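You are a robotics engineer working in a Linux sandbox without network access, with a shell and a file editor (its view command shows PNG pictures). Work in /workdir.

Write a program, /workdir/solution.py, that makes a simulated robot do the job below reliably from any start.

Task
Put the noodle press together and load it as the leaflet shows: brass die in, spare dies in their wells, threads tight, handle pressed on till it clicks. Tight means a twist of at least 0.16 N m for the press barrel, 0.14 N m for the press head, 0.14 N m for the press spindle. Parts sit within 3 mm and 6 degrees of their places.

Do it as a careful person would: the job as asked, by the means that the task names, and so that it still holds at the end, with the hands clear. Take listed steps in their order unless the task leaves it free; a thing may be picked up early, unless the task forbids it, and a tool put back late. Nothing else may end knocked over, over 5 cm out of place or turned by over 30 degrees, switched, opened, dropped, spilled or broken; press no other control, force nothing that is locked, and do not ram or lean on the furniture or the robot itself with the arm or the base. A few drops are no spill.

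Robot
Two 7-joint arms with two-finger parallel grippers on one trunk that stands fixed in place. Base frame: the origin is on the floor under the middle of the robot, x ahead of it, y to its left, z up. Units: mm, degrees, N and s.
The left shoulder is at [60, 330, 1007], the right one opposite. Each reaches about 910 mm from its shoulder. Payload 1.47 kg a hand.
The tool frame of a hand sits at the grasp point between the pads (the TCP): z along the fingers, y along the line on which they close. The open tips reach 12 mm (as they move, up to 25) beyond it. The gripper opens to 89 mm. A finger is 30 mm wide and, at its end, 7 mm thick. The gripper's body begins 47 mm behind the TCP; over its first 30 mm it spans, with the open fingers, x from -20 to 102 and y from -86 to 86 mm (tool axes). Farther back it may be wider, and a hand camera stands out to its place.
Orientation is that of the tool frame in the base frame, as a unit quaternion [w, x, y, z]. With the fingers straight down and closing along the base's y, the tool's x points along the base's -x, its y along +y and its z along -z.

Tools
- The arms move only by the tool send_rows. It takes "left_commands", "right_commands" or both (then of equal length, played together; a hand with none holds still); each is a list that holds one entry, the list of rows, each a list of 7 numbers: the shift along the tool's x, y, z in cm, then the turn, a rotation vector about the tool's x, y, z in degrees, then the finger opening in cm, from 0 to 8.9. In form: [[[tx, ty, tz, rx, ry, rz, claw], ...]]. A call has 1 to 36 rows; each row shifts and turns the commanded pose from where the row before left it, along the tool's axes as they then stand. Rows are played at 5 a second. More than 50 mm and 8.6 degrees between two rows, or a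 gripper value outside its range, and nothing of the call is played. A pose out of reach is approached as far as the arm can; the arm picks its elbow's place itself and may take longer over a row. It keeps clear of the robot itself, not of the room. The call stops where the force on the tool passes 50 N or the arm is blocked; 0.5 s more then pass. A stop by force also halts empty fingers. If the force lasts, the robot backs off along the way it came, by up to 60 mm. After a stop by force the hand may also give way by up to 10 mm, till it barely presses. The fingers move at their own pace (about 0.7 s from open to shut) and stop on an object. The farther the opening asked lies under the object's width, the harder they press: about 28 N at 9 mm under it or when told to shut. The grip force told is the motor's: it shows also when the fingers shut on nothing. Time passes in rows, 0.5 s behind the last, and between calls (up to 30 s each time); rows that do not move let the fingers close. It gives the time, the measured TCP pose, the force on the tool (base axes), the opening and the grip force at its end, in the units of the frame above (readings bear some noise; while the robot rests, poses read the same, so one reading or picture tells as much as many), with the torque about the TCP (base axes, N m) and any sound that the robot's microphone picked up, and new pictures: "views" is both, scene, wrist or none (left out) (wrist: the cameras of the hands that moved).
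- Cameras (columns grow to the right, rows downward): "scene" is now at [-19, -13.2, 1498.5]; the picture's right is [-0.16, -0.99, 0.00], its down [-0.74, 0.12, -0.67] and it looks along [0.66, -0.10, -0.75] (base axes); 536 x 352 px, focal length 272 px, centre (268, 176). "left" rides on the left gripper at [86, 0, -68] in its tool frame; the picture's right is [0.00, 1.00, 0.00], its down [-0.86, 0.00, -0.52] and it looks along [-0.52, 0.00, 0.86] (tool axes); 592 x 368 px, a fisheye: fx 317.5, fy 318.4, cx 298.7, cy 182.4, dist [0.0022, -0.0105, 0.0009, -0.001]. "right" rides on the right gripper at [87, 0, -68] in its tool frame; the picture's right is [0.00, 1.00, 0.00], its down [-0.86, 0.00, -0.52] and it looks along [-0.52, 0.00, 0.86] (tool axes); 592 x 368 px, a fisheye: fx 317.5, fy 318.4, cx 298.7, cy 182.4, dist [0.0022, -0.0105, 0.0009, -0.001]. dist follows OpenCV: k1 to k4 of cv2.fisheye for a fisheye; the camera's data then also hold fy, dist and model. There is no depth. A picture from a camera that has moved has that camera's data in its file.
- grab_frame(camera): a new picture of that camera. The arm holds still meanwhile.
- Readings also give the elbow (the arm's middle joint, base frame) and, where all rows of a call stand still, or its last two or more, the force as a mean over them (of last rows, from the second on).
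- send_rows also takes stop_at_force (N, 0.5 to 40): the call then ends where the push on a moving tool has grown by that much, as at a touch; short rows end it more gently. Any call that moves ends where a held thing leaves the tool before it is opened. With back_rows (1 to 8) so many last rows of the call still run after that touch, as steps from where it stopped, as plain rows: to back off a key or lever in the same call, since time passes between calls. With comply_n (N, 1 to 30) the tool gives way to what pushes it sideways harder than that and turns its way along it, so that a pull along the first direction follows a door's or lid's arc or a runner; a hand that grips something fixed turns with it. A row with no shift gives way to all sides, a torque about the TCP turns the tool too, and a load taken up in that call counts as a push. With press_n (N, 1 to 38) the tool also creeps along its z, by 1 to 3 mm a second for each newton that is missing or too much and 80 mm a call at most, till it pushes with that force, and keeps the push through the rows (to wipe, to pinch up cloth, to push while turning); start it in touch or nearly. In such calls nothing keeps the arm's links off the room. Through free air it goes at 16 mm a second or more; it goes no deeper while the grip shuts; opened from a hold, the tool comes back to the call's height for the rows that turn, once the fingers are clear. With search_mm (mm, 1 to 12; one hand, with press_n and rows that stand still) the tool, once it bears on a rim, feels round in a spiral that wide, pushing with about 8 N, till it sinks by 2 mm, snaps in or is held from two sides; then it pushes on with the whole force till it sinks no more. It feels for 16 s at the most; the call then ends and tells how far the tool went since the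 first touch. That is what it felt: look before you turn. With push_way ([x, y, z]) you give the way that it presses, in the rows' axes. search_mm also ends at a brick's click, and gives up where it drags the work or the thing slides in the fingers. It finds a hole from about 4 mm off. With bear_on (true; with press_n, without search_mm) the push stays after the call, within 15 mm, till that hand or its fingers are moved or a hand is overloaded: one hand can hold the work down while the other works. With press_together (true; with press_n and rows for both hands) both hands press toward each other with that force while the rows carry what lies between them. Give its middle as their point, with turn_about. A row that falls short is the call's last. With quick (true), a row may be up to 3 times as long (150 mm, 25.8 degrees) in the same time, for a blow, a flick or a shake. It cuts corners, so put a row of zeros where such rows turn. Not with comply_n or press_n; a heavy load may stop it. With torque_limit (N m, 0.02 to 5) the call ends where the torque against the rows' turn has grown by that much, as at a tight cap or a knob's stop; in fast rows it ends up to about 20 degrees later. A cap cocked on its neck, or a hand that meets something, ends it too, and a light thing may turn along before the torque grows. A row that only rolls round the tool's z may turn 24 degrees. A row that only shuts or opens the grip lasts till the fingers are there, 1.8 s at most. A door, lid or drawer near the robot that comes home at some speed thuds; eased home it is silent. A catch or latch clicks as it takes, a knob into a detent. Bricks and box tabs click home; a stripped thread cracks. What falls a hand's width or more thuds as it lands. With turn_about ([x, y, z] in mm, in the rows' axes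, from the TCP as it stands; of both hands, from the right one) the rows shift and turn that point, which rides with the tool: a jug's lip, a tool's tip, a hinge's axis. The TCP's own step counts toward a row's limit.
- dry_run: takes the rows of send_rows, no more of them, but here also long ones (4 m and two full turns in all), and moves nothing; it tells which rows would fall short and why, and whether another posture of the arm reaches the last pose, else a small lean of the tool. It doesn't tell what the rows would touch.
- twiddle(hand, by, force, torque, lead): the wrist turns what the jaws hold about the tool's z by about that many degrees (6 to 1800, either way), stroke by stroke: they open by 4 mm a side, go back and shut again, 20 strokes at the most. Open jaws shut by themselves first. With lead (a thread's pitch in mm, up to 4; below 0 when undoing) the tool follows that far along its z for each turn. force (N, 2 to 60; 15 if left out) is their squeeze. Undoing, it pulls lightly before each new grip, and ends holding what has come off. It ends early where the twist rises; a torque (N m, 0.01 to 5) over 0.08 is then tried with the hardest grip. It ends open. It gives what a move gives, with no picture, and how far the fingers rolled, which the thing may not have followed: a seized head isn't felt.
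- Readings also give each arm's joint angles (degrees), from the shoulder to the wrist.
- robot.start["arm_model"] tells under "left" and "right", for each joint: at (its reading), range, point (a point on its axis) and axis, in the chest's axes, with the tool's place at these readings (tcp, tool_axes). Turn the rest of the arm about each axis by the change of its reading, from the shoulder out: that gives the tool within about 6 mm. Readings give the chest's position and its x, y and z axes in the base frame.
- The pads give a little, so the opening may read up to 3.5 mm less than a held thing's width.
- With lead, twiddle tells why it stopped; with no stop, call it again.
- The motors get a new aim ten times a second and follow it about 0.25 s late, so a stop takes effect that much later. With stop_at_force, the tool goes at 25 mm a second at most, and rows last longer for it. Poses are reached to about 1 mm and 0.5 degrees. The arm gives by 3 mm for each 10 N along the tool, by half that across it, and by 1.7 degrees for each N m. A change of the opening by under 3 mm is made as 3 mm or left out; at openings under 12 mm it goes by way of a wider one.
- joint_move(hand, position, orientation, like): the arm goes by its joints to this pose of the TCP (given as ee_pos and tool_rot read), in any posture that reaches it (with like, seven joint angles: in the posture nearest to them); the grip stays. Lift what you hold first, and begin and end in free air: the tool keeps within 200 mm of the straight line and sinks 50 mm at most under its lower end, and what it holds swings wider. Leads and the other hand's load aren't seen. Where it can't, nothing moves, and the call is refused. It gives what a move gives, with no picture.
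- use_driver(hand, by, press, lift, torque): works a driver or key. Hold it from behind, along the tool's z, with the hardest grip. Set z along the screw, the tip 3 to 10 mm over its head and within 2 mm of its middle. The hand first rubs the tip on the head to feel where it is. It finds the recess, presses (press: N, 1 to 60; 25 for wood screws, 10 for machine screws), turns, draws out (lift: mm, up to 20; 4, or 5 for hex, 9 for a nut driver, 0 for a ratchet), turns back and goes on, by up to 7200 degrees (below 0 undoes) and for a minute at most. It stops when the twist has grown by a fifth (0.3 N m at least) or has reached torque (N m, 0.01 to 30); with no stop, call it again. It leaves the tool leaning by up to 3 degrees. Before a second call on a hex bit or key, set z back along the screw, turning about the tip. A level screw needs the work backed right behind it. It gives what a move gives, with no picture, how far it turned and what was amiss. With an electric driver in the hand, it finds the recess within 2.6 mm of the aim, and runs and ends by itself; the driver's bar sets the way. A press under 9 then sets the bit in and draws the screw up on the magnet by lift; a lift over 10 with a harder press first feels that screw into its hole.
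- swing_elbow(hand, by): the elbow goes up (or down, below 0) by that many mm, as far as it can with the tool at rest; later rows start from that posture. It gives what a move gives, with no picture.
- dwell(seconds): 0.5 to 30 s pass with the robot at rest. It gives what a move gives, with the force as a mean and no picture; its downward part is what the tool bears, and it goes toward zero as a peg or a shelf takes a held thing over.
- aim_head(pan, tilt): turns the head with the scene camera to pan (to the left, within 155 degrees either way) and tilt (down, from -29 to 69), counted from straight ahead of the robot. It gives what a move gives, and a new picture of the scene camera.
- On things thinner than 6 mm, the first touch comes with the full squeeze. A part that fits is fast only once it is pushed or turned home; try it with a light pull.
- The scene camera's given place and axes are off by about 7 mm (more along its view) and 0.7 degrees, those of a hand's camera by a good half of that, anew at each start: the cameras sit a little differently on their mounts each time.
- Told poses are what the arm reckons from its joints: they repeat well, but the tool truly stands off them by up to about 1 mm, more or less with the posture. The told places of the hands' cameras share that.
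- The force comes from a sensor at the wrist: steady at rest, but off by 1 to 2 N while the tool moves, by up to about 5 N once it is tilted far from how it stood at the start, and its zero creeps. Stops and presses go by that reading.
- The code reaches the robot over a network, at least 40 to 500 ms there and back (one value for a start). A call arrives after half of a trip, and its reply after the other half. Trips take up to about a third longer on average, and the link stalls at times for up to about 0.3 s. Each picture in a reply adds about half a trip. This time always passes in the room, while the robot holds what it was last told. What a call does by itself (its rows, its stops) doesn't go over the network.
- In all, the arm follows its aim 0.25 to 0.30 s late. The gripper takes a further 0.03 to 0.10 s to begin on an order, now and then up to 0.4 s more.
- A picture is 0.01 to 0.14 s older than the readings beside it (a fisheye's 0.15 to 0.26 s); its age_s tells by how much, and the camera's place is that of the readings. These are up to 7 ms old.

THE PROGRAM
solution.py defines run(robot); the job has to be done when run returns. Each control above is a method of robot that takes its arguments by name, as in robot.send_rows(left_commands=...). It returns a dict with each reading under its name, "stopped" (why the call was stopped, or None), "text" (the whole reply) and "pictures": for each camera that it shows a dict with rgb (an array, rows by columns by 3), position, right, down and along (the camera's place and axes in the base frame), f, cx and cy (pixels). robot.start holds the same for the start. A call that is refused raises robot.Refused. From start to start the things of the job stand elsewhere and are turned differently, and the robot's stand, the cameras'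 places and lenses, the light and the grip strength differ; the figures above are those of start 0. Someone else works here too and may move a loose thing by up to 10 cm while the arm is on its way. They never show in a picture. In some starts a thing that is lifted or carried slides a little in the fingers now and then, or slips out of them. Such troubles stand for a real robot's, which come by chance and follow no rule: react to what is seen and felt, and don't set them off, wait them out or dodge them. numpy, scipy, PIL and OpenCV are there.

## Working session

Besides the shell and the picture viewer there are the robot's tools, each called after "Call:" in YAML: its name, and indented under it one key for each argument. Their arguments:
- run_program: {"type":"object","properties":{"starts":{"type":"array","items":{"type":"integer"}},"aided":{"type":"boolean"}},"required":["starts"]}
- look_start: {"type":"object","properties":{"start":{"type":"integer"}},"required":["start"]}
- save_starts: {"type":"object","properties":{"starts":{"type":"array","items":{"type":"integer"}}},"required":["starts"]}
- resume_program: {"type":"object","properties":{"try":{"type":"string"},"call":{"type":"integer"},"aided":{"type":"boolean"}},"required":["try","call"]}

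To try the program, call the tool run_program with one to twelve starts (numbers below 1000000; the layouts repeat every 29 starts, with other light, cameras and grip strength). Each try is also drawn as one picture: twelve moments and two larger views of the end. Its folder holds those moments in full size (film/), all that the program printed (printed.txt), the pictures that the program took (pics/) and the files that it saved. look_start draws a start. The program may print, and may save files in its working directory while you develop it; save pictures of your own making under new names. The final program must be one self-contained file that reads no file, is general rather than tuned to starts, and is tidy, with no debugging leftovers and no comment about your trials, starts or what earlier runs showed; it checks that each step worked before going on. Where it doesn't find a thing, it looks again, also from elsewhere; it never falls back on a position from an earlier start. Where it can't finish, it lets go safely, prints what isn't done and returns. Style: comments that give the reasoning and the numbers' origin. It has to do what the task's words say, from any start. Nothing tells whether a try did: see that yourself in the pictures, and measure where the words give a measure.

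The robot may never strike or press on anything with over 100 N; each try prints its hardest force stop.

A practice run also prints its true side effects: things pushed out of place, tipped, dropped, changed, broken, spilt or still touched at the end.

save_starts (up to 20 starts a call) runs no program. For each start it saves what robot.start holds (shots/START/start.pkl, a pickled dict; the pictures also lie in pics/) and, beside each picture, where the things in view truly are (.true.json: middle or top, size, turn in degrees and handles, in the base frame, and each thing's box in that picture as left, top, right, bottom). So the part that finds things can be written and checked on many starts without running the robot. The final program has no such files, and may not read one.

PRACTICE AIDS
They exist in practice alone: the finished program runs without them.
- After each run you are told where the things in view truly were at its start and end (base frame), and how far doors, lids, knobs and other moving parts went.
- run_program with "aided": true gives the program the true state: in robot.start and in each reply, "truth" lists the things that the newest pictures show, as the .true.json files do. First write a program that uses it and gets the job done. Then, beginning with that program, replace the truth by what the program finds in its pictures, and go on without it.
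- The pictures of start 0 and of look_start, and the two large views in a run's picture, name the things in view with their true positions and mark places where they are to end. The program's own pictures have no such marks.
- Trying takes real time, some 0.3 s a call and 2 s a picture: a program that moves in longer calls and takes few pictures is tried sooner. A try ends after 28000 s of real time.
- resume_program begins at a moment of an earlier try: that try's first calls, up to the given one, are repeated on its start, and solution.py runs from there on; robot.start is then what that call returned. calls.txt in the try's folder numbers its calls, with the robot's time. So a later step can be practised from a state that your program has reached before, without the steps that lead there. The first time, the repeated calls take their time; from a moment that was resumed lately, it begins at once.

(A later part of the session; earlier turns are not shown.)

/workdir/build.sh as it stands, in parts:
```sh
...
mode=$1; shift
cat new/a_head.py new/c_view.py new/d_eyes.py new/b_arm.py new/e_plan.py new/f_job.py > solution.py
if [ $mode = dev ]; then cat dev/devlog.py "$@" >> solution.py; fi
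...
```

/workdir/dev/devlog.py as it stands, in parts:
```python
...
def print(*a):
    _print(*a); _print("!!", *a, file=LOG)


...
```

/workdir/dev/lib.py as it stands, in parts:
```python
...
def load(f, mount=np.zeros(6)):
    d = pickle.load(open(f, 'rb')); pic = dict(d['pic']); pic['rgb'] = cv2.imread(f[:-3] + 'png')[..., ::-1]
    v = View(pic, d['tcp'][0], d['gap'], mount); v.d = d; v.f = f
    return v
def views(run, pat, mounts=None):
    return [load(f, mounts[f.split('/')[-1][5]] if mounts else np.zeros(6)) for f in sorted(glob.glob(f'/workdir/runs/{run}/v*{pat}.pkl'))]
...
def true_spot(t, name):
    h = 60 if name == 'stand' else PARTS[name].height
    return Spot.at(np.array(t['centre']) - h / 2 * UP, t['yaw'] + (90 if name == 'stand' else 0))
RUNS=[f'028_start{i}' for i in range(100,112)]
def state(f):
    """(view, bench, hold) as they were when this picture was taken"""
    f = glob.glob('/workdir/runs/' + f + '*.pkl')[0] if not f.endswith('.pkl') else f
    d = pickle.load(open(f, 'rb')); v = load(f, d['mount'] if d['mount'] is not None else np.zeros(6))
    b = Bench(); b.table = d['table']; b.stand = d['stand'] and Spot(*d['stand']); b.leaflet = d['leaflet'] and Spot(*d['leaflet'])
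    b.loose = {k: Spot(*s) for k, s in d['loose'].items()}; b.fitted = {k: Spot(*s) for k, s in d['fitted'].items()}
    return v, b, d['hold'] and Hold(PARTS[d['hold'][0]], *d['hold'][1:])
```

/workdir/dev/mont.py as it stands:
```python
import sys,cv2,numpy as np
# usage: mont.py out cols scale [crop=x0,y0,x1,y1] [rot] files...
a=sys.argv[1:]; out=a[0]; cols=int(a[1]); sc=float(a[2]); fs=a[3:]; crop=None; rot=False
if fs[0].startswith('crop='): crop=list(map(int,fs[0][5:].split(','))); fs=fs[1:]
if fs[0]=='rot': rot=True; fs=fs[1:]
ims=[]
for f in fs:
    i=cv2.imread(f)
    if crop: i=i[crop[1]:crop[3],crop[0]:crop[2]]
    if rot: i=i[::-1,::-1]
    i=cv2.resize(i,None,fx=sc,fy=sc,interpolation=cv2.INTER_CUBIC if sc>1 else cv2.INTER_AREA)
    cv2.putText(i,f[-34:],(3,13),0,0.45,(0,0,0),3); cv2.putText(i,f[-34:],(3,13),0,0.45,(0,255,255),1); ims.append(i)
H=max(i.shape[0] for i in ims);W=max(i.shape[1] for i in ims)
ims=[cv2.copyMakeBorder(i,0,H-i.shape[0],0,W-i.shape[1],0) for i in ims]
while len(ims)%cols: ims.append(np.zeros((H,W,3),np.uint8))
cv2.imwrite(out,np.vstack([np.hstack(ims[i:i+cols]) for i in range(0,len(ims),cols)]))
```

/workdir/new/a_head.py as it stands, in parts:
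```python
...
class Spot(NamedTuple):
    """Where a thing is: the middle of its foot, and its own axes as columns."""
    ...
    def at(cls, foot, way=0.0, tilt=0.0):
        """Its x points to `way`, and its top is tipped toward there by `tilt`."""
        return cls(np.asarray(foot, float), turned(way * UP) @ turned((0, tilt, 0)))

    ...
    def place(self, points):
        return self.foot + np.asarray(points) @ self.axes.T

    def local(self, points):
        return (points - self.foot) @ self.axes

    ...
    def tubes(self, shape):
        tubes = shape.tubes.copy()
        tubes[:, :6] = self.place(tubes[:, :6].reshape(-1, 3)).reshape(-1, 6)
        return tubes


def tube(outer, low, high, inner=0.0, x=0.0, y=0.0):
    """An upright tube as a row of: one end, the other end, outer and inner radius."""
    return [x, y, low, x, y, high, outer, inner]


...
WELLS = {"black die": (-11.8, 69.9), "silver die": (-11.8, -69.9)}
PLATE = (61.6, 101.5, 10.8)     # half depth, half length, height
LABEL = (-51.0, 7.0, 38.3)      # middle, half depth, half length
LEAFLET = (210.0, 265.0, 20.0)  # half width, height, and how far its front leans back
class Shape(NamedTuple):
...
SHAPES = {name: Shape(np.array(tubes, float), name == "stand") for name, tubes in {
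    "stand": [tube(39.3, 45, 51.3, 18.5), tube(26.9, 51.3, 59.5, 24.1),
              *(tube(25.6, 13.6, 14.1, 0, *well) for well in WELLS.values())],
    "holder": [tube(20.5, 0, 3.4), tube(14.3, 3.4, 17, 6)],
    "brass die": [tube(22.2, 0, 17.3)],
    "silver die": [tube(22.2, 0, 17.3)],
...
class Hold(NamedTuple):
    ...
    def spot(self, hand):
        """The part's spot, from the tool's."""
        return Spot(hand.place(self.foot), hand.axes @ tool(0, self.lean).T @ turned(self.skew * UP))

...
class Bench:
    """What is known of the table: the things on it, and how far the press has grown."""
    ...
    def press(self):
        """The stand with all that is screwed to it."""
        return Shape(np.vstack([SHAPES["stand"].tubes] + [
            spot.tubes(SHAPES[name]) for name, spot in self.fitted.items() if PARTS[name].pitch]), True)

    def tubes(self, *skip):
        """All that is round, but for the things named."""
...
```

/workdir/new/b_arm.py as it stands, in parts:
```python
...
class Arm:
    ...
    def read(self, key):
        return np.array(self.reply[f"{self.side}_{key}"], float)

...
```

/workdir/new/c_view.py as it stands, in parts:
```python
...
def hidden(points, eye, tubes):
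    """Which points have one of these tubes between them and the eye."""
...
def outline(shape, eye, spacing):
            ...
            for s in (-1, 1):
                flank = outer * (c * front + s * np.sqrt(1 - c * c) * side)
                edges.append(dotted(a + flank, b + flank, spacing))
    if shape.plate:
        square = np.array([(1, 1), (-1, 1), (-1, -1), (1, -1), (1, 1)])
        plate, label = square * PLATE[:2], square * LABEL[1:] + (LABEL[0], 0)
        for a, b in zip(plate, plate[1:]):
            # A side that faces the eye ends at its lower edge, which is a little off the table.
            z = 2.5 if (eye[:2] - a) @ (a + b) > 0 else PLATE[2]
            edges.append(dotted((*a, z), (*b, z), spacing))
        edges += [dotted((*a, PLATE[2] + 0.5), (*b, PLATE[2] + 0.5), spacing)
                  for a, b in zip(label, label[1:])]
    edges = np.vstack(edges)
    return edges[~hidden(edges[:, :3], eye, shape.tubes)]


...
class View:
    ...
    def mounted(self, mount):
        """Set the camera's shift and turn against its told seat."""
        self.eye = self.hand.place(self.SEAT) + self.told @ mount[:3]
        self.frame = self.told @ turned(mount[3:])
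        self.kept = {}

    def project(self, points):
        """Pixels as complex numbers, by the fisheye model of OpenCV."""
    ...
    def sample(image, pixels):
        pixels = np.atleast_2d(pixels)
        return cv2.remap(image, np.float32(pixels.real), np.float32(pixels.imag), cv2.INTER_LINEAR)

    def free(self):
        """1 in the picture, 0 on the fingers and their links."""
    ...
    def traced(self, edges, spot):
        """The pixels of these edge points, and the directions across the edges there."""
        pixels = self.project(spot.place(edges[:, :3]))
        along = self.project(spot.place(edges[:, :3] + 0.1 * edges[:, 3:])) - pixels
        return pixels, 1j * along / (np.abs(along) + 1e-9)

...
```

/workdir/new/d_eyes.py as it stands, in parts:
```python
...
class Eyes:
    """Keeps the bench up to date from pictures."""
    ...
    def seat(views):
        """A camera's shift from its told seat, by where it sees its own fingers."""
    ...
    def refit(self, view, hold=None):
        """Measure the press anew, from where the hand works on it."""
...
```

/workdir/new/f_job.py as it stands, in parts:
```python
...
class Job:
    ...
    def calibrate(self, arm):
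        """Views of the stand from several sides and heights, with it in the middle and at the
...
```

View /tmp/m.png

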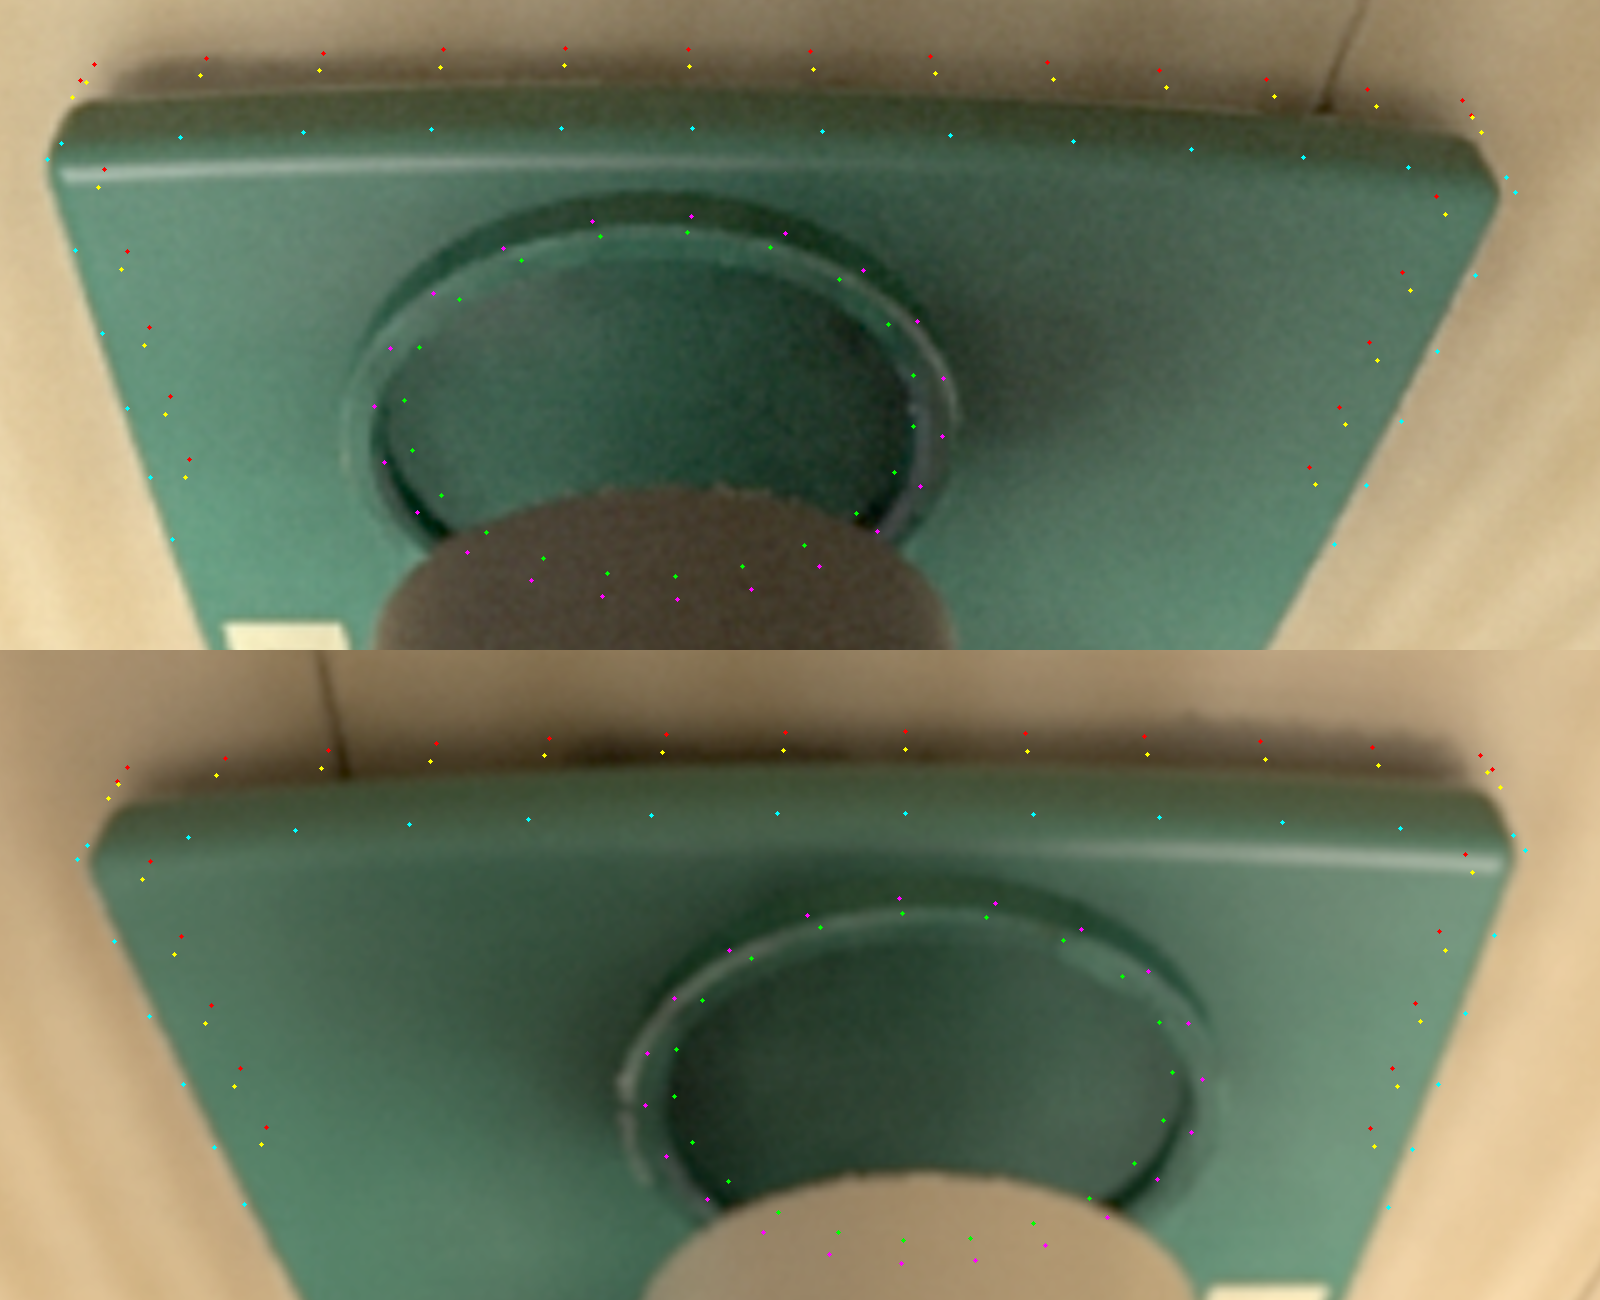

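```bash
cd /workdir/runs/029_start0; grep -B4 -A1 "slipped out of the left" log.txt | cut -c1-170 | head -24; echo; grep -A1 "_pick_.*locate" log.txt | grep -B1 "n3 \|n2 " | grep -v "^--" | cut -c1-130 | head -40
```

```text
 pick<fetch t951 l n4 h100 l-22 d[-0.2  0.1  0.1] F[-0.2 -0.5  0.0] Tz0.03 g62.4/0  
 pick<fetch t953 l n0 h100 l-22 d[ 0.0 -0.3  0.1] F[-0.4 -0.5 -0.2] Tz0.04 g45.6/28  
* v093_l_pick_black_die locate lk0.47 err[-1.3  3.2  2.4]
 pick<fetch t955 l n3 h100 l-22 d[0.0 0.0 0.0] F[-0.3 -0.6 -0.3] Tz0.04 g13.6/4 foot37.2  the held thing left the tool; the commanded pose  
!! Trouble: the black die slipped out of the left hand.
 free_hand t956 l n0 h100 l-22 d[0.0 0.0 0.0] F[-0.2 -0.6 -0.1] Tz0.03 g26.0/0 foot37.2  
--
 pick<fetch t1185 l n1 h100 l-22 d[-0.6  0.2  0.1] F[-0.2 -0.2 -0.5] Tz0.03 g62.4/0  
 pick<fetch t1187 l n0 h100 l-22 d[-0.5  0.2  0.3] F[-0.2 -0.3 -0.5] Tz0.04 g45.2/28  
* v143_l_pick_black_die locate lk0.46 err[-0.6  2.9  2.4]
 pick<fetch t1188 l n3 h100 l-22 d[0.0 0.0 0.0] F[-0.2 -0.4 -0.7] Tz0.03 g9.7/4 foot36.6  the held thing left the tool; the commanded pose  
!! Trouble: the black die slipped out of the left hand.
 free_hand t1190 l n0 h100 l-22 d[ 0.0  0.0 -0.1] F[-0.2 -0.4 -0.8] Tz0.03 g22.0/0 foot36.5  
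--
 lower<set_in t1243 l n1 h92 l-22 d[0.0 0.0 0.0] F[-0.6 -0.3 -2.7] Tz0.03 g0.0/21 foot29.5  the force on the tool passed its limit at 59 N (t 
 lower<set_in t1246 l n14 h92 l-22 d[0.0 0.0 0.0] F[-0.3  0.1 -0.2] Tz0.02 g0.0/22 foot20.8  the force on the tool changed by as much as was a 
!! Trouble: the black die slipped out of the hand.
* plan silver die right lean-22 tilt0 take260 foot[14.4  0.0 30.4] put[ 714.2 -126.1  782.1] h-88 l-22 sw0 real1291
!! Trouble: the black die slipped out of the left hand.
 free_hand t1254 l n0 h0 l20 d[ 0.2 -0.2  0.0] F[-0.3  0.1 -1.1] Tz0.01 g12.0/0 foot213.8  

* v023_l_pick_brass_die locate lk0.57 err[ 0.9 -0.9  0.4]
 pick<fetch t98 l n3 h-20 l19 d[-0.7  0.7  0.2] F[-0.3  0.1 -2.6] Tz0.03 g46.1/28 foot22.2  
* v028_l_pick_barrel locate lk0.59 err[ 0.4 -0.8  0.4]
 pick<fetch t124 l n3 h-10 l25 d[ 0.2  0.6 -0.2] F[-0.5  0.5 -2.3] Tz0.02 g53.6/28 foot21.8  
* v033_r_pick_dough locate lk0.44 err[-0.2  1.5  0.4]
 pick<fetch t254 r n3 h20 l10 d[-0.3 -0.7  0.3] F[-0.0  0.1 -0.8] Tz-0.01 g38.8/3 foot22.3  
* v038_r_pick_piston locate lk0.62 err[0.8 0.0 0.4]
 pick<fetch t283 r n3 h-10 l10 d[0.2 0.5 0.3] F[-0.2  0.4 -0.3] Tz-0.02 g45.6/27 foot22.2  
* v043_l_pick_head locate lk0.66 err[-0.1 -0.9  0.4]
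 pick<fetch t316 l n3 h-10 l28 d[-0.3 -0.2 -0.1] F[-0.3  0.2 -1.6] Tz0.04 g33.6/28 foot21.9  
* v048_r_pick_spindle locate lk0.52 err[0.8 0.2 0.4]
 pick<fetch t446 r n3 h0 l16 d[-0.1  0.0 -0.5] F[-0.1  0.4 -0.5] Tz-0.02 g21.6/28 foot29.5  
* v063_r_pick_handle locate lk0.52 err[0.7 1.0 0.4] tilt 0/0 way 77/-103.0
 pick<fetch t736 r n3 h77 l22 d[-0.1 -0.0 -0.3] F[ 0.3 -0.1 -0.8] Tz0.02 g26.0/28 foot21.7  
* v067_l_pick_black_die locate lk0.55 err[-0.6 -0.5  0.4]
 pick<fetch t823 l n3 h100 l-22 d[ 0.0  0.2 -0.1] F[-0.1 -0.6 -1.0] Tz0.02 g45.6/28 foot21.9  
* v080_l_pick_black_die locate lk0.43 err[-0.7  3.1  2.4]
 pick<fetch t885 l n3 h100 l-22 d[ 0.6 -0.3 -0.2] F[-0.2 -0.5 -0.7] Tz0.02 g46.1/28 foot36.8  
* v093_l_pick_black_die locate lk0.47 err[-1.3  3.2  2.4]
 pick<fetch t955 l n3 h100 l-22 d[0.0 0.0 0.0] F[-0.3 -0.6 -0.3] Tz0.04 g13.6/4 foot37.2  the held thing left the tool; the comman
* v104_l_pick_black_die locate lk0.46 err[-0.5  2.8  2.4]
 pick<fetch t1002 l n3 h100 l-22 d[-0.3 -0.2 -0.2] F[-0.3 -0.6 -0.7] Tz0.03 g45.2/28 foot36.8  
* v117_l_pick_black_die locate lk0.46 err[-0.7  3.0  2.4]
 pick<fetch t1063 l n3 h100 l-22 d[ 0.4 -0.1 -1.1] F[-0.3 -0.6 -0.8] Tz0.05 g45.6/28 foot35.9  
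* v130_l_pick_black_die locate lk0.47 err[-0.2  2.8  2.4]
 pick<fetch t1126 l n3 h100 l-22 d[-0.6  0.1 -0.5] F[-0.2 -0.6 -0.9] Tz0.03 g46.1/28 foot36.5  
* v143_l_pick_black_die locate lk0.46 err[-0.6  2.9  2.4]
 pick<fetch t1188 l n3 h100 l-22 d[0.0 0.0 0.0] F[-0.2 -0.4 -0.7] Tz0.03 g9.7/4 foot36.6  the held thing left the tool; the comman
* v154_l_pick_black_die locate lk0.41 err[-2.6  2.7  2.4]
 pick<fetch t1236 l n3 h100 l-22 d[0.6 0.5 0.8] F[-0.1 -0.3 -1.1] Tz0.01 g44.8/27 foot37.8  
* v166_r_pick_silver_die locate lk0.52 err[0.2 0.2 0.4]
 pick<fetch t1294 r n3 h-100 l-22 d[-0.2 -0.3 -0.4] F[ 1.2  0.2 -0.5] Tz0.07 g46.1/28 foot21.6  
```

```bash
cd /workdir; ls runs/028_start100 | head -80 | tr '\n' ' '; echo; ls dev; ls runs | tr '\n' ' '
```

```text
calls.txt film film.png log.txt pics printed.txt solution.py v001_l_survey.pkl v001_l_survey.png v002_l_survey.pkl v002_l_survey.png v003_l_survey.pkl v003_l_survey.png v004_l_survey.pkl v004_l_survey.png v005_r_survey.pkl v005_r_survey.png v006_r_survey.pkl v006_r_survey.png v007_r_survey.pkl v007_r_survey.png v008_r_survey.pkl v008_r_survey.png v009_r_calibrate.pkl v009_r_calibrate.png v010_r_calibrate.pkl v010_r_calibrate.png v011_r_calibrate.pkl v011_r_calibrate.png v012_r_calibrate.pkl v012_r_calibrate.png v013_r_calibrate.pkl v013_r_calibrate.png v014_r_calibrate.pkl v014_r_calibrate.png v015_l_calibrate.pkl v015_l_calibrate.png v016_l_calibrate.pkl v016_l_calibrate.png v017_l_calibrate.pkl v017_l_calibrate.png v018_l_calibrate.pkl v018_l_calibrate.png v019_l_calibrate.pkl v019_l_calibrate.png v020_l_calibrate.pkl v020_l_calibrate.png 
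core.py
devlog.py
ex1.py
ex10.py
ex2.py
ex3.py
ex4.py
ex5.py
ex6.py
ex7.py
ex8.py
ex9.py
geo1.py
geo2.py
geo3.py
geo4.py
geo5.py
layouts.pkl
lib.py
lib0.py
lib1.py
log.txt
m0.pkl
m1.pkl
mont.py
mount24r.npy
mounts.pkl
plan_test.py
t1.py
t10.py
t11.py
t12.py
t13.py
t14.py
t2.py
t3.py
t4.py
t5.py
t6.py
t7.py
t8.py
t9.py
vis0.py
003_start4 004_start0 005_start24 006_start24 007_start24 008_start24 009_start24 010_start24 011_start24 012_start24 013_start24 014_start24 015_start24 016_start0 016_start25 017_start0 018_start0 019_start25 020_start25 021_start25 022_start25 023_start25 024_start25 025_start0 025_start18 025_start21 025_start25 026_start25 028_start100 028_start101 028_start102 028_start103 028_start104 028_start105 028_start106 028_start107 028_start108 028_start109 028_start110 028_start111 029_start0 
```

```bash
cd /workdir; export OMP_NUM_THREADS=1 OPENBLAS_NUM_THREADS=1; cat > dev/t15.py <<'E'
exec(open('/workdir/dev/lib.py').read())
from scipy.optimize import minimize
fs=sorted(glob.glob('/workdir/runs/029_start0/v*.pkl'))
M=pickle.load(open(fs[-1],'rb'))['mounts']
S=[]
for f in fs:
    n=int(f.split('/')[-1][1:4])
    if ('calibrate' in f or 'fetch' in f or 'screw' in f or 'set_in' in f) and (n<70 or n>160):
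        v,b,h=state(f); v.mounted(M[0 if v.d['side']=='left' else 1])
        S.append((v,b,h))
st=Spot.at((725,-59.8,735),np.mean([b.stand.way for v,b,h in S[12:]])); print(st.way,len(S))
def others(v,b,h):
    b.stand=st; o=b.tubes('stand'); o=np.vstack([o,st.tubes(Shape(np.delete(b.press().tubes,[2,3],0)))])
    return o if h is None else np.vstack([o,h.spot(v.hand).tubes(SHAPES[h.part.name])])
O=[others(*s) for s in S]
def score(edgefn,blur=0.8):
    out=[]
    for (v,b,h),o in zip(S,O):
        e=edgefn(st.local(v.eye)); w=st.place(e[:,:3]); ok=~hidden(w,v.eye,o)&(v.sample(v.free(),v.project(w))[0]>.99)
        if ok.sum()<5: continue
        px,ac=v.traced(e[ok],st)
        g=np.linalg.norm(v.sample(v.sharp,px+0.7*ac)[0]-v.sample(v.sharp,px-0.7*ac)[0],axis=1)/(v.sample(v.sharp,px)[0][:,0]+30)
        out.append(np.minimum(g,0.25).mean())
    return np.mean(out)
def ring(r,z,near=None):
    def fn(eye):
        a=np.arange(0,6.283,.1); c,s=np.cos(a),np.sin(a)
        e=np.vstack([np.c_[x+r*c,y+r*s,z+0*c,-s,c,0*c] for x,y in WELLS.values()])
        if near is not None:
            out=np.c_[e[:,4],-e[:,3]]; f=((eye[:2]-e[:,:2])*out).sum(1)>0
            e=e[f==near] if (f==near).any() else e[:1]
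        return e
    return fn
rs=np.arange(22,31.1,.5); zs=np.arange(10,19.1,1)
for near in (True,False):
    print('near' if near else 'far'); print('    ',' '.join(f'{r:4.1f}' for r in rs))
    for z in zs: print(f'{z:4.0f}',' '.join(f'{1000*score(ring(r,z,near)):4.0f}' for r in rs))
E
time python3 dev/t15.py
```

```text
2.3680469719882495 29
near
     22.0 22.5 23.0 23.5 24.0 24.5 25.0 25.5 26.0 26.5 27.0 27.5 28.0 28.5 29.0 29.5 30.0 30.5 31.0
  10   64   67   69   72   80   90   92   89   90   95   91   78   69   59   47   37   31   30   29
  11   62   66   70   72   75   83   91   91   90   96   96   83   72   63   50   39   32   29   29
  12   57   61   67   72   74   79   89   88   86   97  102   90   77   67   53   41   33   29   28
  13   56   58   60   68   72   78   88   93   79   90  103   99   82   72   58   44   34   29   28
  14   54   59   58   62   66   72   87   96   85   80   96  102   90   79   65   49   37   30   28
  15   53   61   58   61   64   63   76   97   92   79   93   97   92   83   74   56   40   32   28
  16   47   61   62   60   62   61   67   87   93   83   89  100   90   82   78   66   48   35   29
  17   42   56   60   61   64   60   62   82   88   81   84  100   99   82   76   69   56   42   33
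  18   39   51   56   59   64   62   59   75   87   81   76   90  102   94   77   70   59   47   38
  19   37   46   53   56   60   62   59   69   85   83   76   82   92   95   87   74   62   49   40
far
     22.0 22.5 23.0 23.5 24.0 24.5 25.0 25.5 26.0 26.5 27.0 27.5 28.0 28.5 29.0 29.5 30.0 30.5 31.0
  10   43   57   73   93  108  118  121  124  124  123  118  112  101   88   75   65   57   54   53
  11   49   66   85  104  117  123  127  126  126  124  119  108   95   81   68   59   55   54   54
  12   58   79   99  115  123  129  130  129  127  125  115  102   88   72   61   56   55   54   54
  13   71   94  112  122  127  133  133  129  129  122  111   95   78   65   58   56   55   55   54
  14   86  109  121  127  133  138  132  129  129  119  103   84   70   60   57   56   56   54   53
  15  101  118  128  132  138  138  130  132  126  112   93   75   64   57   56   56   55   53   51
  16  112  128  132  137  140  134  132  130  121  103   82   68   60   56   56   56   54   52   49
  17  124  131  135  139  139  136  130  126  114   92   72   62   57   56   56   55   52   50   48
  18  130  133  137  140  141  134  127  120  102   79   65   59   56   57   56   53   51   48   46
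  19  132  132  140  143  138  131  122  110   88   71   61   57   57   57   54   52   49   46   44
real	0m5.968s
user	0m5.726s
sys	0m0.217s
```

```bash
cd /workdir; for i in 11 12 13; do echo "--- t$i"; cat dev/t$i.py; done
```

```text
--- t11
from lib import *
run='028_start100'
b=Bench(); E=Eyes(b)
V={s:views(run,f'_{s}_survey') for s in 'lr'}
m={s:E.seat(V[s]) for s in 'lr'}; print(m, pickle.load(open('m1.pkl','rb'))[run,'l'],pickle.load(open('m1.pkl','rb'))[run,'r'])
K=V['r'][-1].d['known']; T=true_spot(K['brass die'],'brass die'); print(T.foot)
old=E.rate
def rate(n,s,p):
    r=old(n,s,p)
    if np.linalg.norm(p.foot-T.foot)<40 or n=='brass die': print(n,p.foot,round(r,2),np.round(s.likeness(p),2),s.tint(p))
    return r
E.rate=rate
fp=E.find_parts
def f(v,p): print(p[np.linalg.norm(p-T.foot,axis=1)<60]); fp(v,p)
E.find_parts=f
E.survey(V['l']+V['r'])
sheet([draw(v,[('brass die',T)],1) for v in V['l']+V['r'][2:]],3)
--- t12
from lib import *
M0=pickle.load(open('m0.pkl','rb'))
D={n:[] for n in LOOKS}
for run in RUNS:
    V=views(run,'_survey',{s:M0[run,s] for s in 'lr'}); K=V[-1].d['known']
    b=Bench(); b.stand=true_spot(K['stand'],'stand'); b.loose={n:true_spot(K[n],n) if n!='holder' else Spot.at((765,-365,735)) for n in LOOKS}
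    for n in LOOKS:
        S=Sight(SHAPES[n],V,b.tubes(n)); sp=S.track(b.loose[n],5,(3,3,0,3*(n=='handle')))
        D[n].append([S.likeness(sp)[0],*S.tint(sp)])
for n,x in D.items(): print(f'    "{n}": ({", ".join(f"{v:.2f}" for v in np.median(x,0))}),', np.std(x,0), np.min(x,0)[0].round(2))
--- t13
from lib import *
D=pickle.load(open('/tmp/D.pkl','rb'))
def med(e): return np.ma.median(e,axis=0).filled(0)
def dark(k):
    def f(e):
        e=np.ma.compress_rows(e); e=e[np.argsort(e[:,0])]; return np.median(e[:max(1,int(np.ceil(len(e)*k)))],axis=0)
    return f
for nm,f in (('med',med),('half',dark(.5)),('third',dark(.34))):
    X={n:np.array([f(D[r,n][0]) for r in RUNS]) for n in LOOKS}; R={n:np.median(X[n],0) for n in X}
    print(nm)
    for n in X:
        d={k:np.linalg.norm((X[n]-R[k])*(.5,1,1),axis=1)/(.7+np.linalg.norm(R[k])) for k in R}
        o=min((k for k in R if k!=n),key=lambda k:(d[k]-d[n]).min())
        print(f'  {n:11s}{R[n]} sd{X[n].std(0)} own max {d[n].max():.2f} rival {o} margin {(d[o]-d[n]).min():.2f}  lk {np.median([D[r,n][1] for r in RUNS]):.2f} min {min([D[r,n][1] for r in RUNS]):.2f}')
```

```bash
cd /workdir; export OMP_NUM_THREADS=1 OPENBLAS_NUM_THREADS=1; python3 - <<'E'
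s=open('new/c_view.py').read()
s=s.replace("z = 2.5 if (eye[:2]","z = SKIRT if (eye[:2]"); open('new/c_view.py','w').write(s)
s=open('new/a_head.py').read()
s=s.replace("LABEL = (","SKIRT = 2.5\nLABEL = (",1); open('new/a_head.py','w').write(s)
E
cat > dev/t16.py <<'E'
exec(open('/workdir/dev/lib.py').read())
SKIRT=float(sys.argv[1])
if len(sys.argv)>2:
    t=SHAPES['stand'].tubes.copy(); t[2:]=[tube(27.4,12,16.3,24.3,*w) for w in WELLS.values()]; SHAPES['stand']=Shape(t,True)
E_=[]; 
for run in ['029_start0']+[RUNS[i] for i in (0,1,2,3,5,6)]:
    ms={}
    for s in 'lr':
        V=views(run,f'_{s}_calibrate*'); b=Bench(); K=V[-1].d['known']['stand']; b.stand=true_spot(K,'stand'); E=Eyes(b)
        m=E.seat(views(run,f'_{s}_survey*')[:4])
        for v in V: v.mounted(m)
        ms[s],at=E.calibrate(V,m); E_.append(at.foot-b.stand.foot)
    if run=='029_start0':
        z=735+np.mean(E_,0)[2]; out=[]
        for f in sorted(glob.glob('/workdir/runs/029_start0/v*.pkl')):
            n=int(f.split('/')[-1][1:4])
            if ('fetch' in f or 'screw' in f or 'set_in' in f) and (n<83 or n>160):
                v,b,h=state(f); v.mounted(ms[v.d['side'][0]]); b.stand=Spot.at((725,-60,z),2.4); Eyes(b).refit(v,h); out.append(f"{n}{(b.stand.foot[:2]-(725,-60)).round(1)}")
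        print(' '.join(out))
print(sys.argv[1:],'mean',np.mean(E_,0),'sd',np.std(E_,0))
E
(python3 dev/t16.py 2.5; python3 dev/t16.py 4.2 ) > /tmp/o1 & (python3 dev/t16.py 2.5 r;  python3 dev/t16.py 4.2 r) > /tmp/o2; wait; cat /tmp/o1 /tmp/o2
```

```text
24[-0.7  0. ] 25[-0.7 -0.2] 29[-1.2 -0.2] 30[-1.  -0.7] 34[0.3 1.1] 35[0.2 1. ] 39[0.3 0.5] 40[-0.1  0.9] 44[-0.6 -0.3] 45[-0.9 -0.4] 49[-0.2  0.7] 50[-0.4  1.2] 64[-0.4  1.4] 68[-1.1 -0.6] 69[-1.  -6.3] 81[-1.3  2.4] 82[-1.  -4.6] 167[-0.1 -3. ] 168[ 0.5 -3.2]
['2.5'] mean [-0.1   0.17 -0.09] sd [0.4  0.64 0.59]
24[-0.7  0. ] 25[-0.7 -0.2] 29[-1.2 -0.3] 30[-1.  -0.7] 34[0.3 1. ] 35[0.2 1. ] 39[0.3 0.5] 40[-0.1  0.9] 44[-0.6 -0.3] 45[-0.9 -0.4] 49[-0.2  0.7] 50[-0.4  1.2] 64[-0.4  1.4] 68[-1.1 -0.7] 69[-1.  -5.1] 81[-1.  -0.7] 82[-1.  -5.2] 167[-0.2  0.2] 168[ 0.5 -3.2]
['4.2'] mean [-0.11  0.17 -0.1 ] sd [0.4  0.64 0.59]
24[-0.7  0. ] 25[-0.6 -0.2] 29[-1.6 -0.2] 30[-0.8 -0.7] 34[0.4 0.6] 35[0.3 0.8] 39[0.2 0.3] 40[1.1 1.4] 44[-1.3 -0.3] 45[-0.7 -0.3] 49[-0.4  0.4] 50[-0.3  1.1] 64[-0.6  0.8] 68[-1.1 -0.7] 69[-1.3  2.1] 81[-1.3  2.4] 82[-1.3  1.9] 167[-0.2 -2.8] 168[ 0.4 -3.2]
['2.5', 'r'] mean [-0.1   0.17 -0.07] sd [0.39 0.62 0.58]
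24[-0.7  0. ] 25[-0.7 -0.2] 29[-1.6 -0.2] 30[-0.8 -0.7] 34[0.4 0.6] 35[0.3 0.8] 39[0.2 0.3] 40[1.1 1.4] 44[-1.3 -0.3] 45[-0.7 -0.3] 49[-0.4  0.4] 50[-0.3  1.1] 64[-0.6  0.8] 68[-1.  -0.6] 69[-1.1 -4.4] 81[-0.9 -0.7] 82[-1.3  1.8] 167[-0.4  0.3] 168[0.4 6.5]
['4.2', 'r'] mean [-0.1   0.17 -0.09] sd [0.39 0.61 0.58]
```

```bash
cd /workdir/runs/029_start0; grep -A6 "plan handle" log.txt | cut -c1-170; python3 ../../dev/mont.py /tmp/m.png 2 1.2 v051*.png v052*.png v061*.png v062*.png; grep -n "" calls.txt | sed -n '395,400p' | cut -c1-200
```

```text
* plan handle right lean22 tilt0 take0 foot[-11.2   0.0  29.6] put[724.5 -59.5 970.1] h77 l22 sw110 real757
   TRUTH MOVED spindle [725.0, -60.0, 930.0] [725.0, -60.0, 911.0] 0
* v051_r_pick_handle locate lk0.54 err[0.3 0.6 0.4] tilt 0/0 way 77/-103.0
* v052_r_pick_handle locate lk0.01 err[ 65.3 -13.4   0.4] tilt 0/0 way -262/-103.0
!! Trouble: the handle is no longer where it was.
 free_hand t695 r n0 h78 l22 d[-0.1  0.0  0.1] F[ 0.3 -0.1  0.3] Tz0.03 g57.5/0  
 free_hand t697 r n5 h78 l22 d[-0.1  0.9 -0.1] F[ 0.6 -0.2  0.8] Tz0.03 g57.5/0  
--
* plan handle right lean22 tilt0 take0 foot[-11.2   0.0  29.6] put[724.6 -61.2 970.1] h77 l22 sw110 real783
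* v061_r_pick_handle locate lk0.55 err[0.4 0.7 0.4] tilt 0/0 way 77/-103.0
* v062_r_pick_handle locate lk0.56 err[0.7 1.2 0.4] tilt 0/0 way 77/-103.0
 pick<fetch t731 r n1 h77 l22 d[ 0.1  0.1 -0.7] F[ 0.5 -0.2  0.1] Tz0.02 g45.6/0  
 pick<fetch t733 r n5 h77 l22 d[ 0.0 -0.3  0.1] F[ 0.5 -0.2  0.1] Tz0.04 g45.6/0  
 pick<fetch t734 r n0 h77 l22 d[0.1 0.1 0.2] F[ 0.4 -0.1  0.2] Tz0.03 g26.0/28  
* v063_r_pick_handle locate lk0.52 err[0.7 1.0 0.4] tilt 0/0 way 77/-103.0
395:395 744.4 s send_rows
396:396 746.5 s send_rows
397:397 747.5 s send_rows
398:398 748.7 s send_rows
399:399 749.9 s send_rows
400:400 751.1 s send_rows
```

View /tmp/m.png

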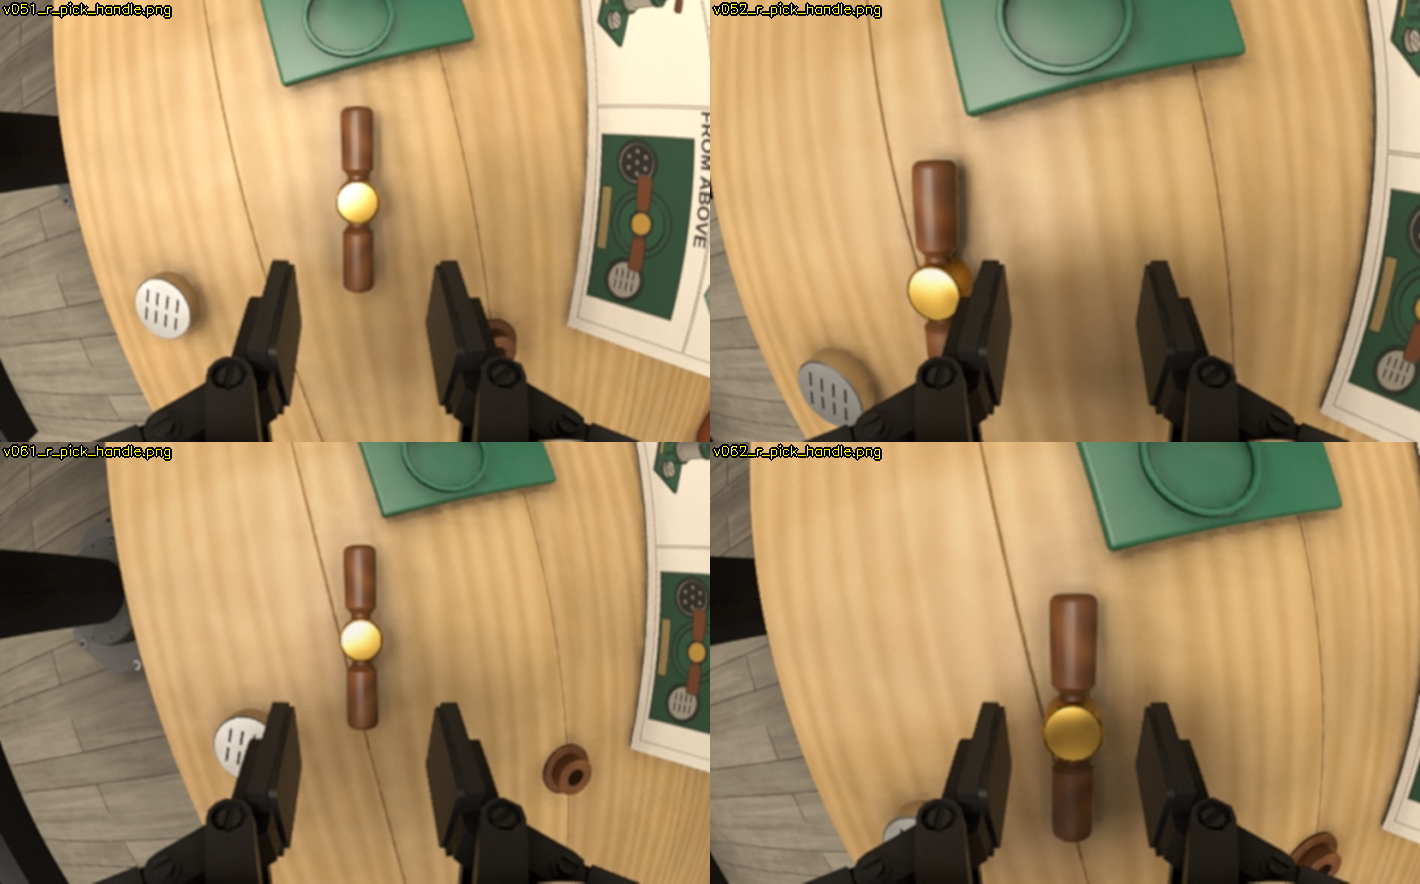

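```bash
cd /workdir/runs/029_start0; awk '/v029_l_fetch_barrel refit/,/plan dough/' log.txt | grep -v "n0 \|^ screw_on" | cut -c1-150; awk '/v049_r_fetch_spindle refit/,/plan handle/' log.txt | grep -v "n0 \|^ screw_on" | cut -c1-130 | sed -n '1,10p;36,200p' | head -60
```

```text
* v029_l_fetch_barrel refit lk0.61 err[-1.1 -0.3  0.4]
 fetch<engage t131 l n4 h10 l25 d[-0.2  0.6  0.5] F[-0.2  0.5 -2.1] Tz0.00 g52.8/26 foot80.5  
 lower<engage t132 l n2 h10 l25 d[-0.1  0.2 -0.3] F[-0.5  0.5 -2.2] Tz0.00 g52.8/27 foot64.7  
 lower<engage t134 l n8 h10 l25 d[0.0 0.0 0.0] F[ 1.8  1.1 -2.6] Tz-0.01 g52.8/26 foot59.5  the force on the tool changed by as much as was a 
 engage<screw_on t135 l n1 h10 l25 d[-0.2 -0.0  1.5] F[ 4.7  0.2 -1.3] Tz-0.01 g52.8/26 foot59.5  
 turn<engage t138 l n12 h-70 l25 d[0.6 0.7 1.6] F[ 8.2 -1.8 -1.7] Tz0.10 g52.8/26 foot58.9  
 engage<screw_on t140 l n4 h-70 l26 d[ 0.0 -0.0 -5.0] F[ 7.6 -1.3 -6.3] Tz0.10 g52.8/27 foot58.9  
 engage<screw_on t141 l n1 h-70 l26 d[-0.0 -0.0  0.0] F[ 6.0 -0.5 -0.9] Tz0.07 g52.8/27 foot58.9  
 let_go<engage t144 l n5 h-70 l25 d[-2.7 -1.6 -1.2] F[-0.4 -0.1 -0.3] Tz0.08 g65.7/0  
* plan barrel left lean28 tilt0 take0 foot[-35.7   0.0  70.4] put[722.4 -60.8 872.4] h20 l28 sw100 real150
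* v030_l_screw_on_barrel refit lk0.57 err[-1.0 -0.8  0.4]
 turn<screw_on t158 l n15 h-80 l28 d[0.3 0.3 0.2] F[ 1.2  1.7 -0.3] Tz0.11 g52.8/28 foot56.7  
 turn<screw_on t162 l n13 h20 l28 d[ 0.2 -0.3 -0.1] F[-0.1  0.7 -0.5] Tz-0.02 g65.7/0  
 turn<screw_on t169 l n15 h-80 l28 d[0.2 1.3 0.5] F[-1.0  2.5 -0.4] Tz0.10 g54.0/28 foot56.1  
 turn<screw_on t174 l n13 h20 l28 d[ 0.4  0.7 -0.3] F[-0.2  0.6 -0.8] Tz-0.01 g66.4/0  
 turn<screw_on t180 l n15 h-80 l28 d[0.1 1.3 0.7] F[-1.7  4.3 -0.2] Tz0.08 g53.2/27 foot55.5  
 turn<screw_on t186 l n13 h20 l27 d[-0.6 -2.1 -0.6] F[-0.2  0.5 -0.8] Tz-0.01 g65.7/0  
 turn<screw_on t192 l n15 h-81 l28 d[ 0.2  1.1 -0.2] F[-1.2  2.6 -0.3] Tz0.08 g54.0/28 foot53.8  
 turn<screw_on t197 l n13 h20 l28 d[ 0.4 -0.1 -0.1] F[-0.3  0.6 -0.8] Tz-0.01 g66.4/0  
 turn<screw_on t204 l n15 h-81 l28 d[0.3 0.8 0.9] F[3.7 0.9 0.0] Tz0.09 g53.6/28 foot54.1  
 turn<screw_on t209 l n13 h20 l28 d[-0.9 -0.7 -1.4] F[-0.3  0.2 -0.8] Tz0.00 g65.9/0  
 turn<screw_on t216 l n15 h-81 l28 d[0.1 0.6 0.5] F[ 0.8  0.4 -0.1] Tz0.04 g53.6/28 foot52.8  
 turn<screw_on t220 l n13 h20 l28 d[ 0.0 -0.4  0.2] F[-0.4  0.5 -0.8] Tz-0.02 g66.4/0  
 turn<screw_on t226 l n30 h0 l28 d[0.0 0.0 0.0] F[-0.1  1.2 -0.7] Tz-0.17 g53.6/28 foot51.9  the torque grew by the amount asked; the commande 
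 turn<tighten t227 l n1 h-1 l28 d[ 0.0  0.0 -0.0] F[-0.1 -0.5 -0.7] Tz0.19 g53.6/28 foot51.9  
 turn<tighten t228 l n1 h-4 l28 d[-0.0 -0.1 -0.1] F[-0.1  0.1 -0.7] Tz0.20 g53.6/28 foot51.8  
 turn<tighten t230 l n1 h-5 l28 d[-0.0 -0.1 -0.1] F[-0.2 -0.4 -0.7] Tz0.24 g53.6/28 foot51.8  
 turn<tighten t231 l n1 h-7 l28 d[-0.0 -0.1 -0.1] F[-0.0 -0.6 -0.5] Tz0.26 g53.6/28 foot51.8  
 turn<tighten t232 l n1 h-9 l28 d[ 0.1 -0.2 -0.1] F[-0.2 -0.4 -0.7] Tz0.27 g53.6/27 foot51.8  
* tighten True {'barrel': np.float64(0.26157527215694165)} [10s]
 let_go<screw_on t236 l n5 h-10 l28 d[ 0.0  0.0 -0.1] F[-0.3  0.4 -0.7] Tz0.05 g65.9/0  
* plan dough right lean10 tilt0 take20 foot[-7.8  0.0 49.5] put[723.2 -61.1 906.6] h22 l10 sw0 real252
* v049_r_fetch_spindle refit lk0.59 err[-0.2  0.7  0.4]
 fetch<engage t452 r n4 h72 l16 d[ 0.3 -0.3  0.1] F[ 0.2  0.0 -0.7] Tz0.00 g21.6/28 foot186.1  
 lower<engage t453 r n2 h72 l16 d[-0.2 -0.1 -0.4] F[ 0.3 -0.1 -0.8] Tz0.00 g21.6/28 foot170.6  
 lower<engage t456 r n12 h72 l16 d[0.0 0.0 0.0] F[0.0 0.3 0.5] Tz0.01 g21.6/28 foot158.2  the force on the tool changed by as much
 engage<screw_on t457 r n1 h72 l16 d[ 0.0 -0.1  1.5] F[-0.1 -0.1  2.1] Tz0.01 g21.6/28 foot158.2  
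 turn<engage t461 r n15 h-28 l16 d[-0.2  0.2  1.3] F[-0.2  0.3  3.3] Tz-0.01 g21.6/28 foot156.9  
 engage<screw_on t463 r n4 h-28 l16 d[ 0.5  0.2 -4.9] F[-1.7 -0.2 -6.4] Tz-0.02 g21.6/28 foot157.0  
 engage<screw_on t464 r n1 h-28 l16 d[0.4 0.2 0.1] F[-3.7 -0.6 -3.4] Tz-0.02 g21.6/28 foot157.0  
 let_go<engage t468 r n5 h-28 l16 d[-0.3 -0.1 -1.6] F[-0.4  0.6  0.4] Tz-0.01 g33.6/0  
* plan spindle right lean22 tilt0 take0 foot[-23.2   0.0  64.9] put[724.4 -62.1 962.3] h82 l22 sw120 real513
 turn<screw_on t629 r n18 h-38 l22 d[ 0.5 -0.6  0.6] F[-1.0 -0.3  0.8] Tz0.01 g21.6/28 foot140.2  
 turn<screw_on t634 r n16 h82 l22 d[-0.6 -0.5 -0.3] F[ 0.3 -0.2  0.5] Tz0.03 g33.6/0  
 turn<screw_on t644 r n36 h-38 l22 d[ 0.5 -0.7  0.3] F[ 1.9 -1.6  0.5] Tz-0.01 g21.6/28 foot138.5  
 turn<screw_on t650 r n15 h82 l22 d[-0.2 -0.2 -0.2] F[0.2 0.2 0.3] Tz0.01 g34.4/0  
 turn<screw_on t657 r n36 h12 l22 d[0.0 0.0 0.0] F[0.1 0.3 0.7] Tz-0.06 g21.6/28 foot138.0  the torque grew by the amount asked; t
 turn<tighten t659 r n1 h10 l22 d[ 0.1  0.0 -0.0] F[0.4 0.3 0.3] Tz0.18 g21.6/28 foot138.0  
 turn<tighten t660 r n1 h8 l22 d[-0.1  0.0 -0.0] F[ 0.4 -0.3  1.3] Tz0.11 g21.6/28 foot138.0  
 turn<tighten t662 r n1 h7 l21 d[-0.0  0.0 -0.0] F[0.2 0.2 1.6] Tz0.10 g21.6/28 foot138.0  
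 turn<tighten t663 r n1 h5 l21 d[-0.0  0.0 -0.0] F[ 0.1 -0.3  1.3] Tz0.13 g21.6/28 foot138.0  
 turn<tighten t664 r n1 h3 l21 d[ 0.1  0.0 -0.0] F[ 0.2 -0.4  0.4] Tz0.20 g21.6/28 foot138.0  
 turn<tighten t666 r n1 h1 l21 d[-0.0 -0.1 -0.0] F[0.0 0.4 0.4] Tz0.19 g21.6/28 foot138.0  
 turn<tighten t667 r n1 h-1 l22 d[ 0.2 -0.1 -0.0] F[ 0.1 -0.4  0.4] Tz0.20 g21.6/28 foot138.0  
 turn<tighten t669 r n1 h-4 l21 d[ 0.3 -0.1 -0.0] F[0.0 0.1 0.4] Tz0.21 g21.6/28 foot138.0  
 turn<tighten t670 r n1 h-6 l21 d[ 0.3 -0.1 -0.0] F[ 0.1 -0.1  1.7] Tz0.14 g21.6/28 foot138.0  
 turn<tighten t671 r n1 h-7 l21 d[ 0.2 -0.1  0.1] F[-0.1 -0.3  1.8] Tz0.14 g21.6/28 foot138.1  
 turn<tighten t673 r n1 h-10 l22 d[ 0.1 -0.1 -0.0] F[-0.3  0.1  1.4] Tz0.15 g21.6/28 foot138.0  
 turn<tighten t674 r n1 h-11 l22 d[ 0.1 -0.1  0.1] F[ 0.0 -0.2  1.3] Tz0.16 g21.6/28 foot138.1  
 turn<tighten t676 r n1 h-13 l22 d[0.2 0.1 0.3] F[ 0.1 -0.0  0.6] Tz0.24 g21.6/28 foot138.3  
 turn<tighten t677 r n1 h-16 l22 d[0.3 0.0 0.3] F[-0.1 -0.1  1.7] Tz0.08 g21.6/28 foot138.3  
 turn<tighten t678 r n1 h-17 l22 d[0.2 0.0 0.3] F[-0.2 -0.2  0.6] Tz0.20 g21.6/27 foot138.3  
 turn<tighten t680 r n1 h-20 l22 d[ 0.2 -0.1  0.2] F[2.1 0.3 0.5] Tz0.16 g21.6/28 foot138.2  
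 turn<tighten t681 r n1 h-22 l22 d[ 0.3 -0.1  0.3] F[0.3 0.2 1.6] Tz0.06 g21.6/28 foot138.3  
 turn<tighten t683 r n1 h-23 l22 d[-0.1 -0.1  0.2] F[2.3 0.2 0.7] Tz0.20 g21.6/28 foot138.2  
 turn<tighten t684 r n1 h-25 l22 d[-0.2  0.0  0.2] F[-0.4 -0.4  0.7] Tz0.25 g21.6/28 foot138.2  
* tighten True {'barrel': np.float64(0.26157527215694165), 'head': np.float64(0.251859591348326), 'spindle': np.float64(0.23049488
 let_go<screw_on t687 r n5 h-26 l22 d[0.4 0.2 0.3] F[-0.2  0.7  0.7] Tz-0.03 g33.6/0  
* plan handle right lean22 tilt0 take0 foot[-11.2   0.0  29.6] put[724.5 -59.5 970.1] h77 l22 sw110 real757
```

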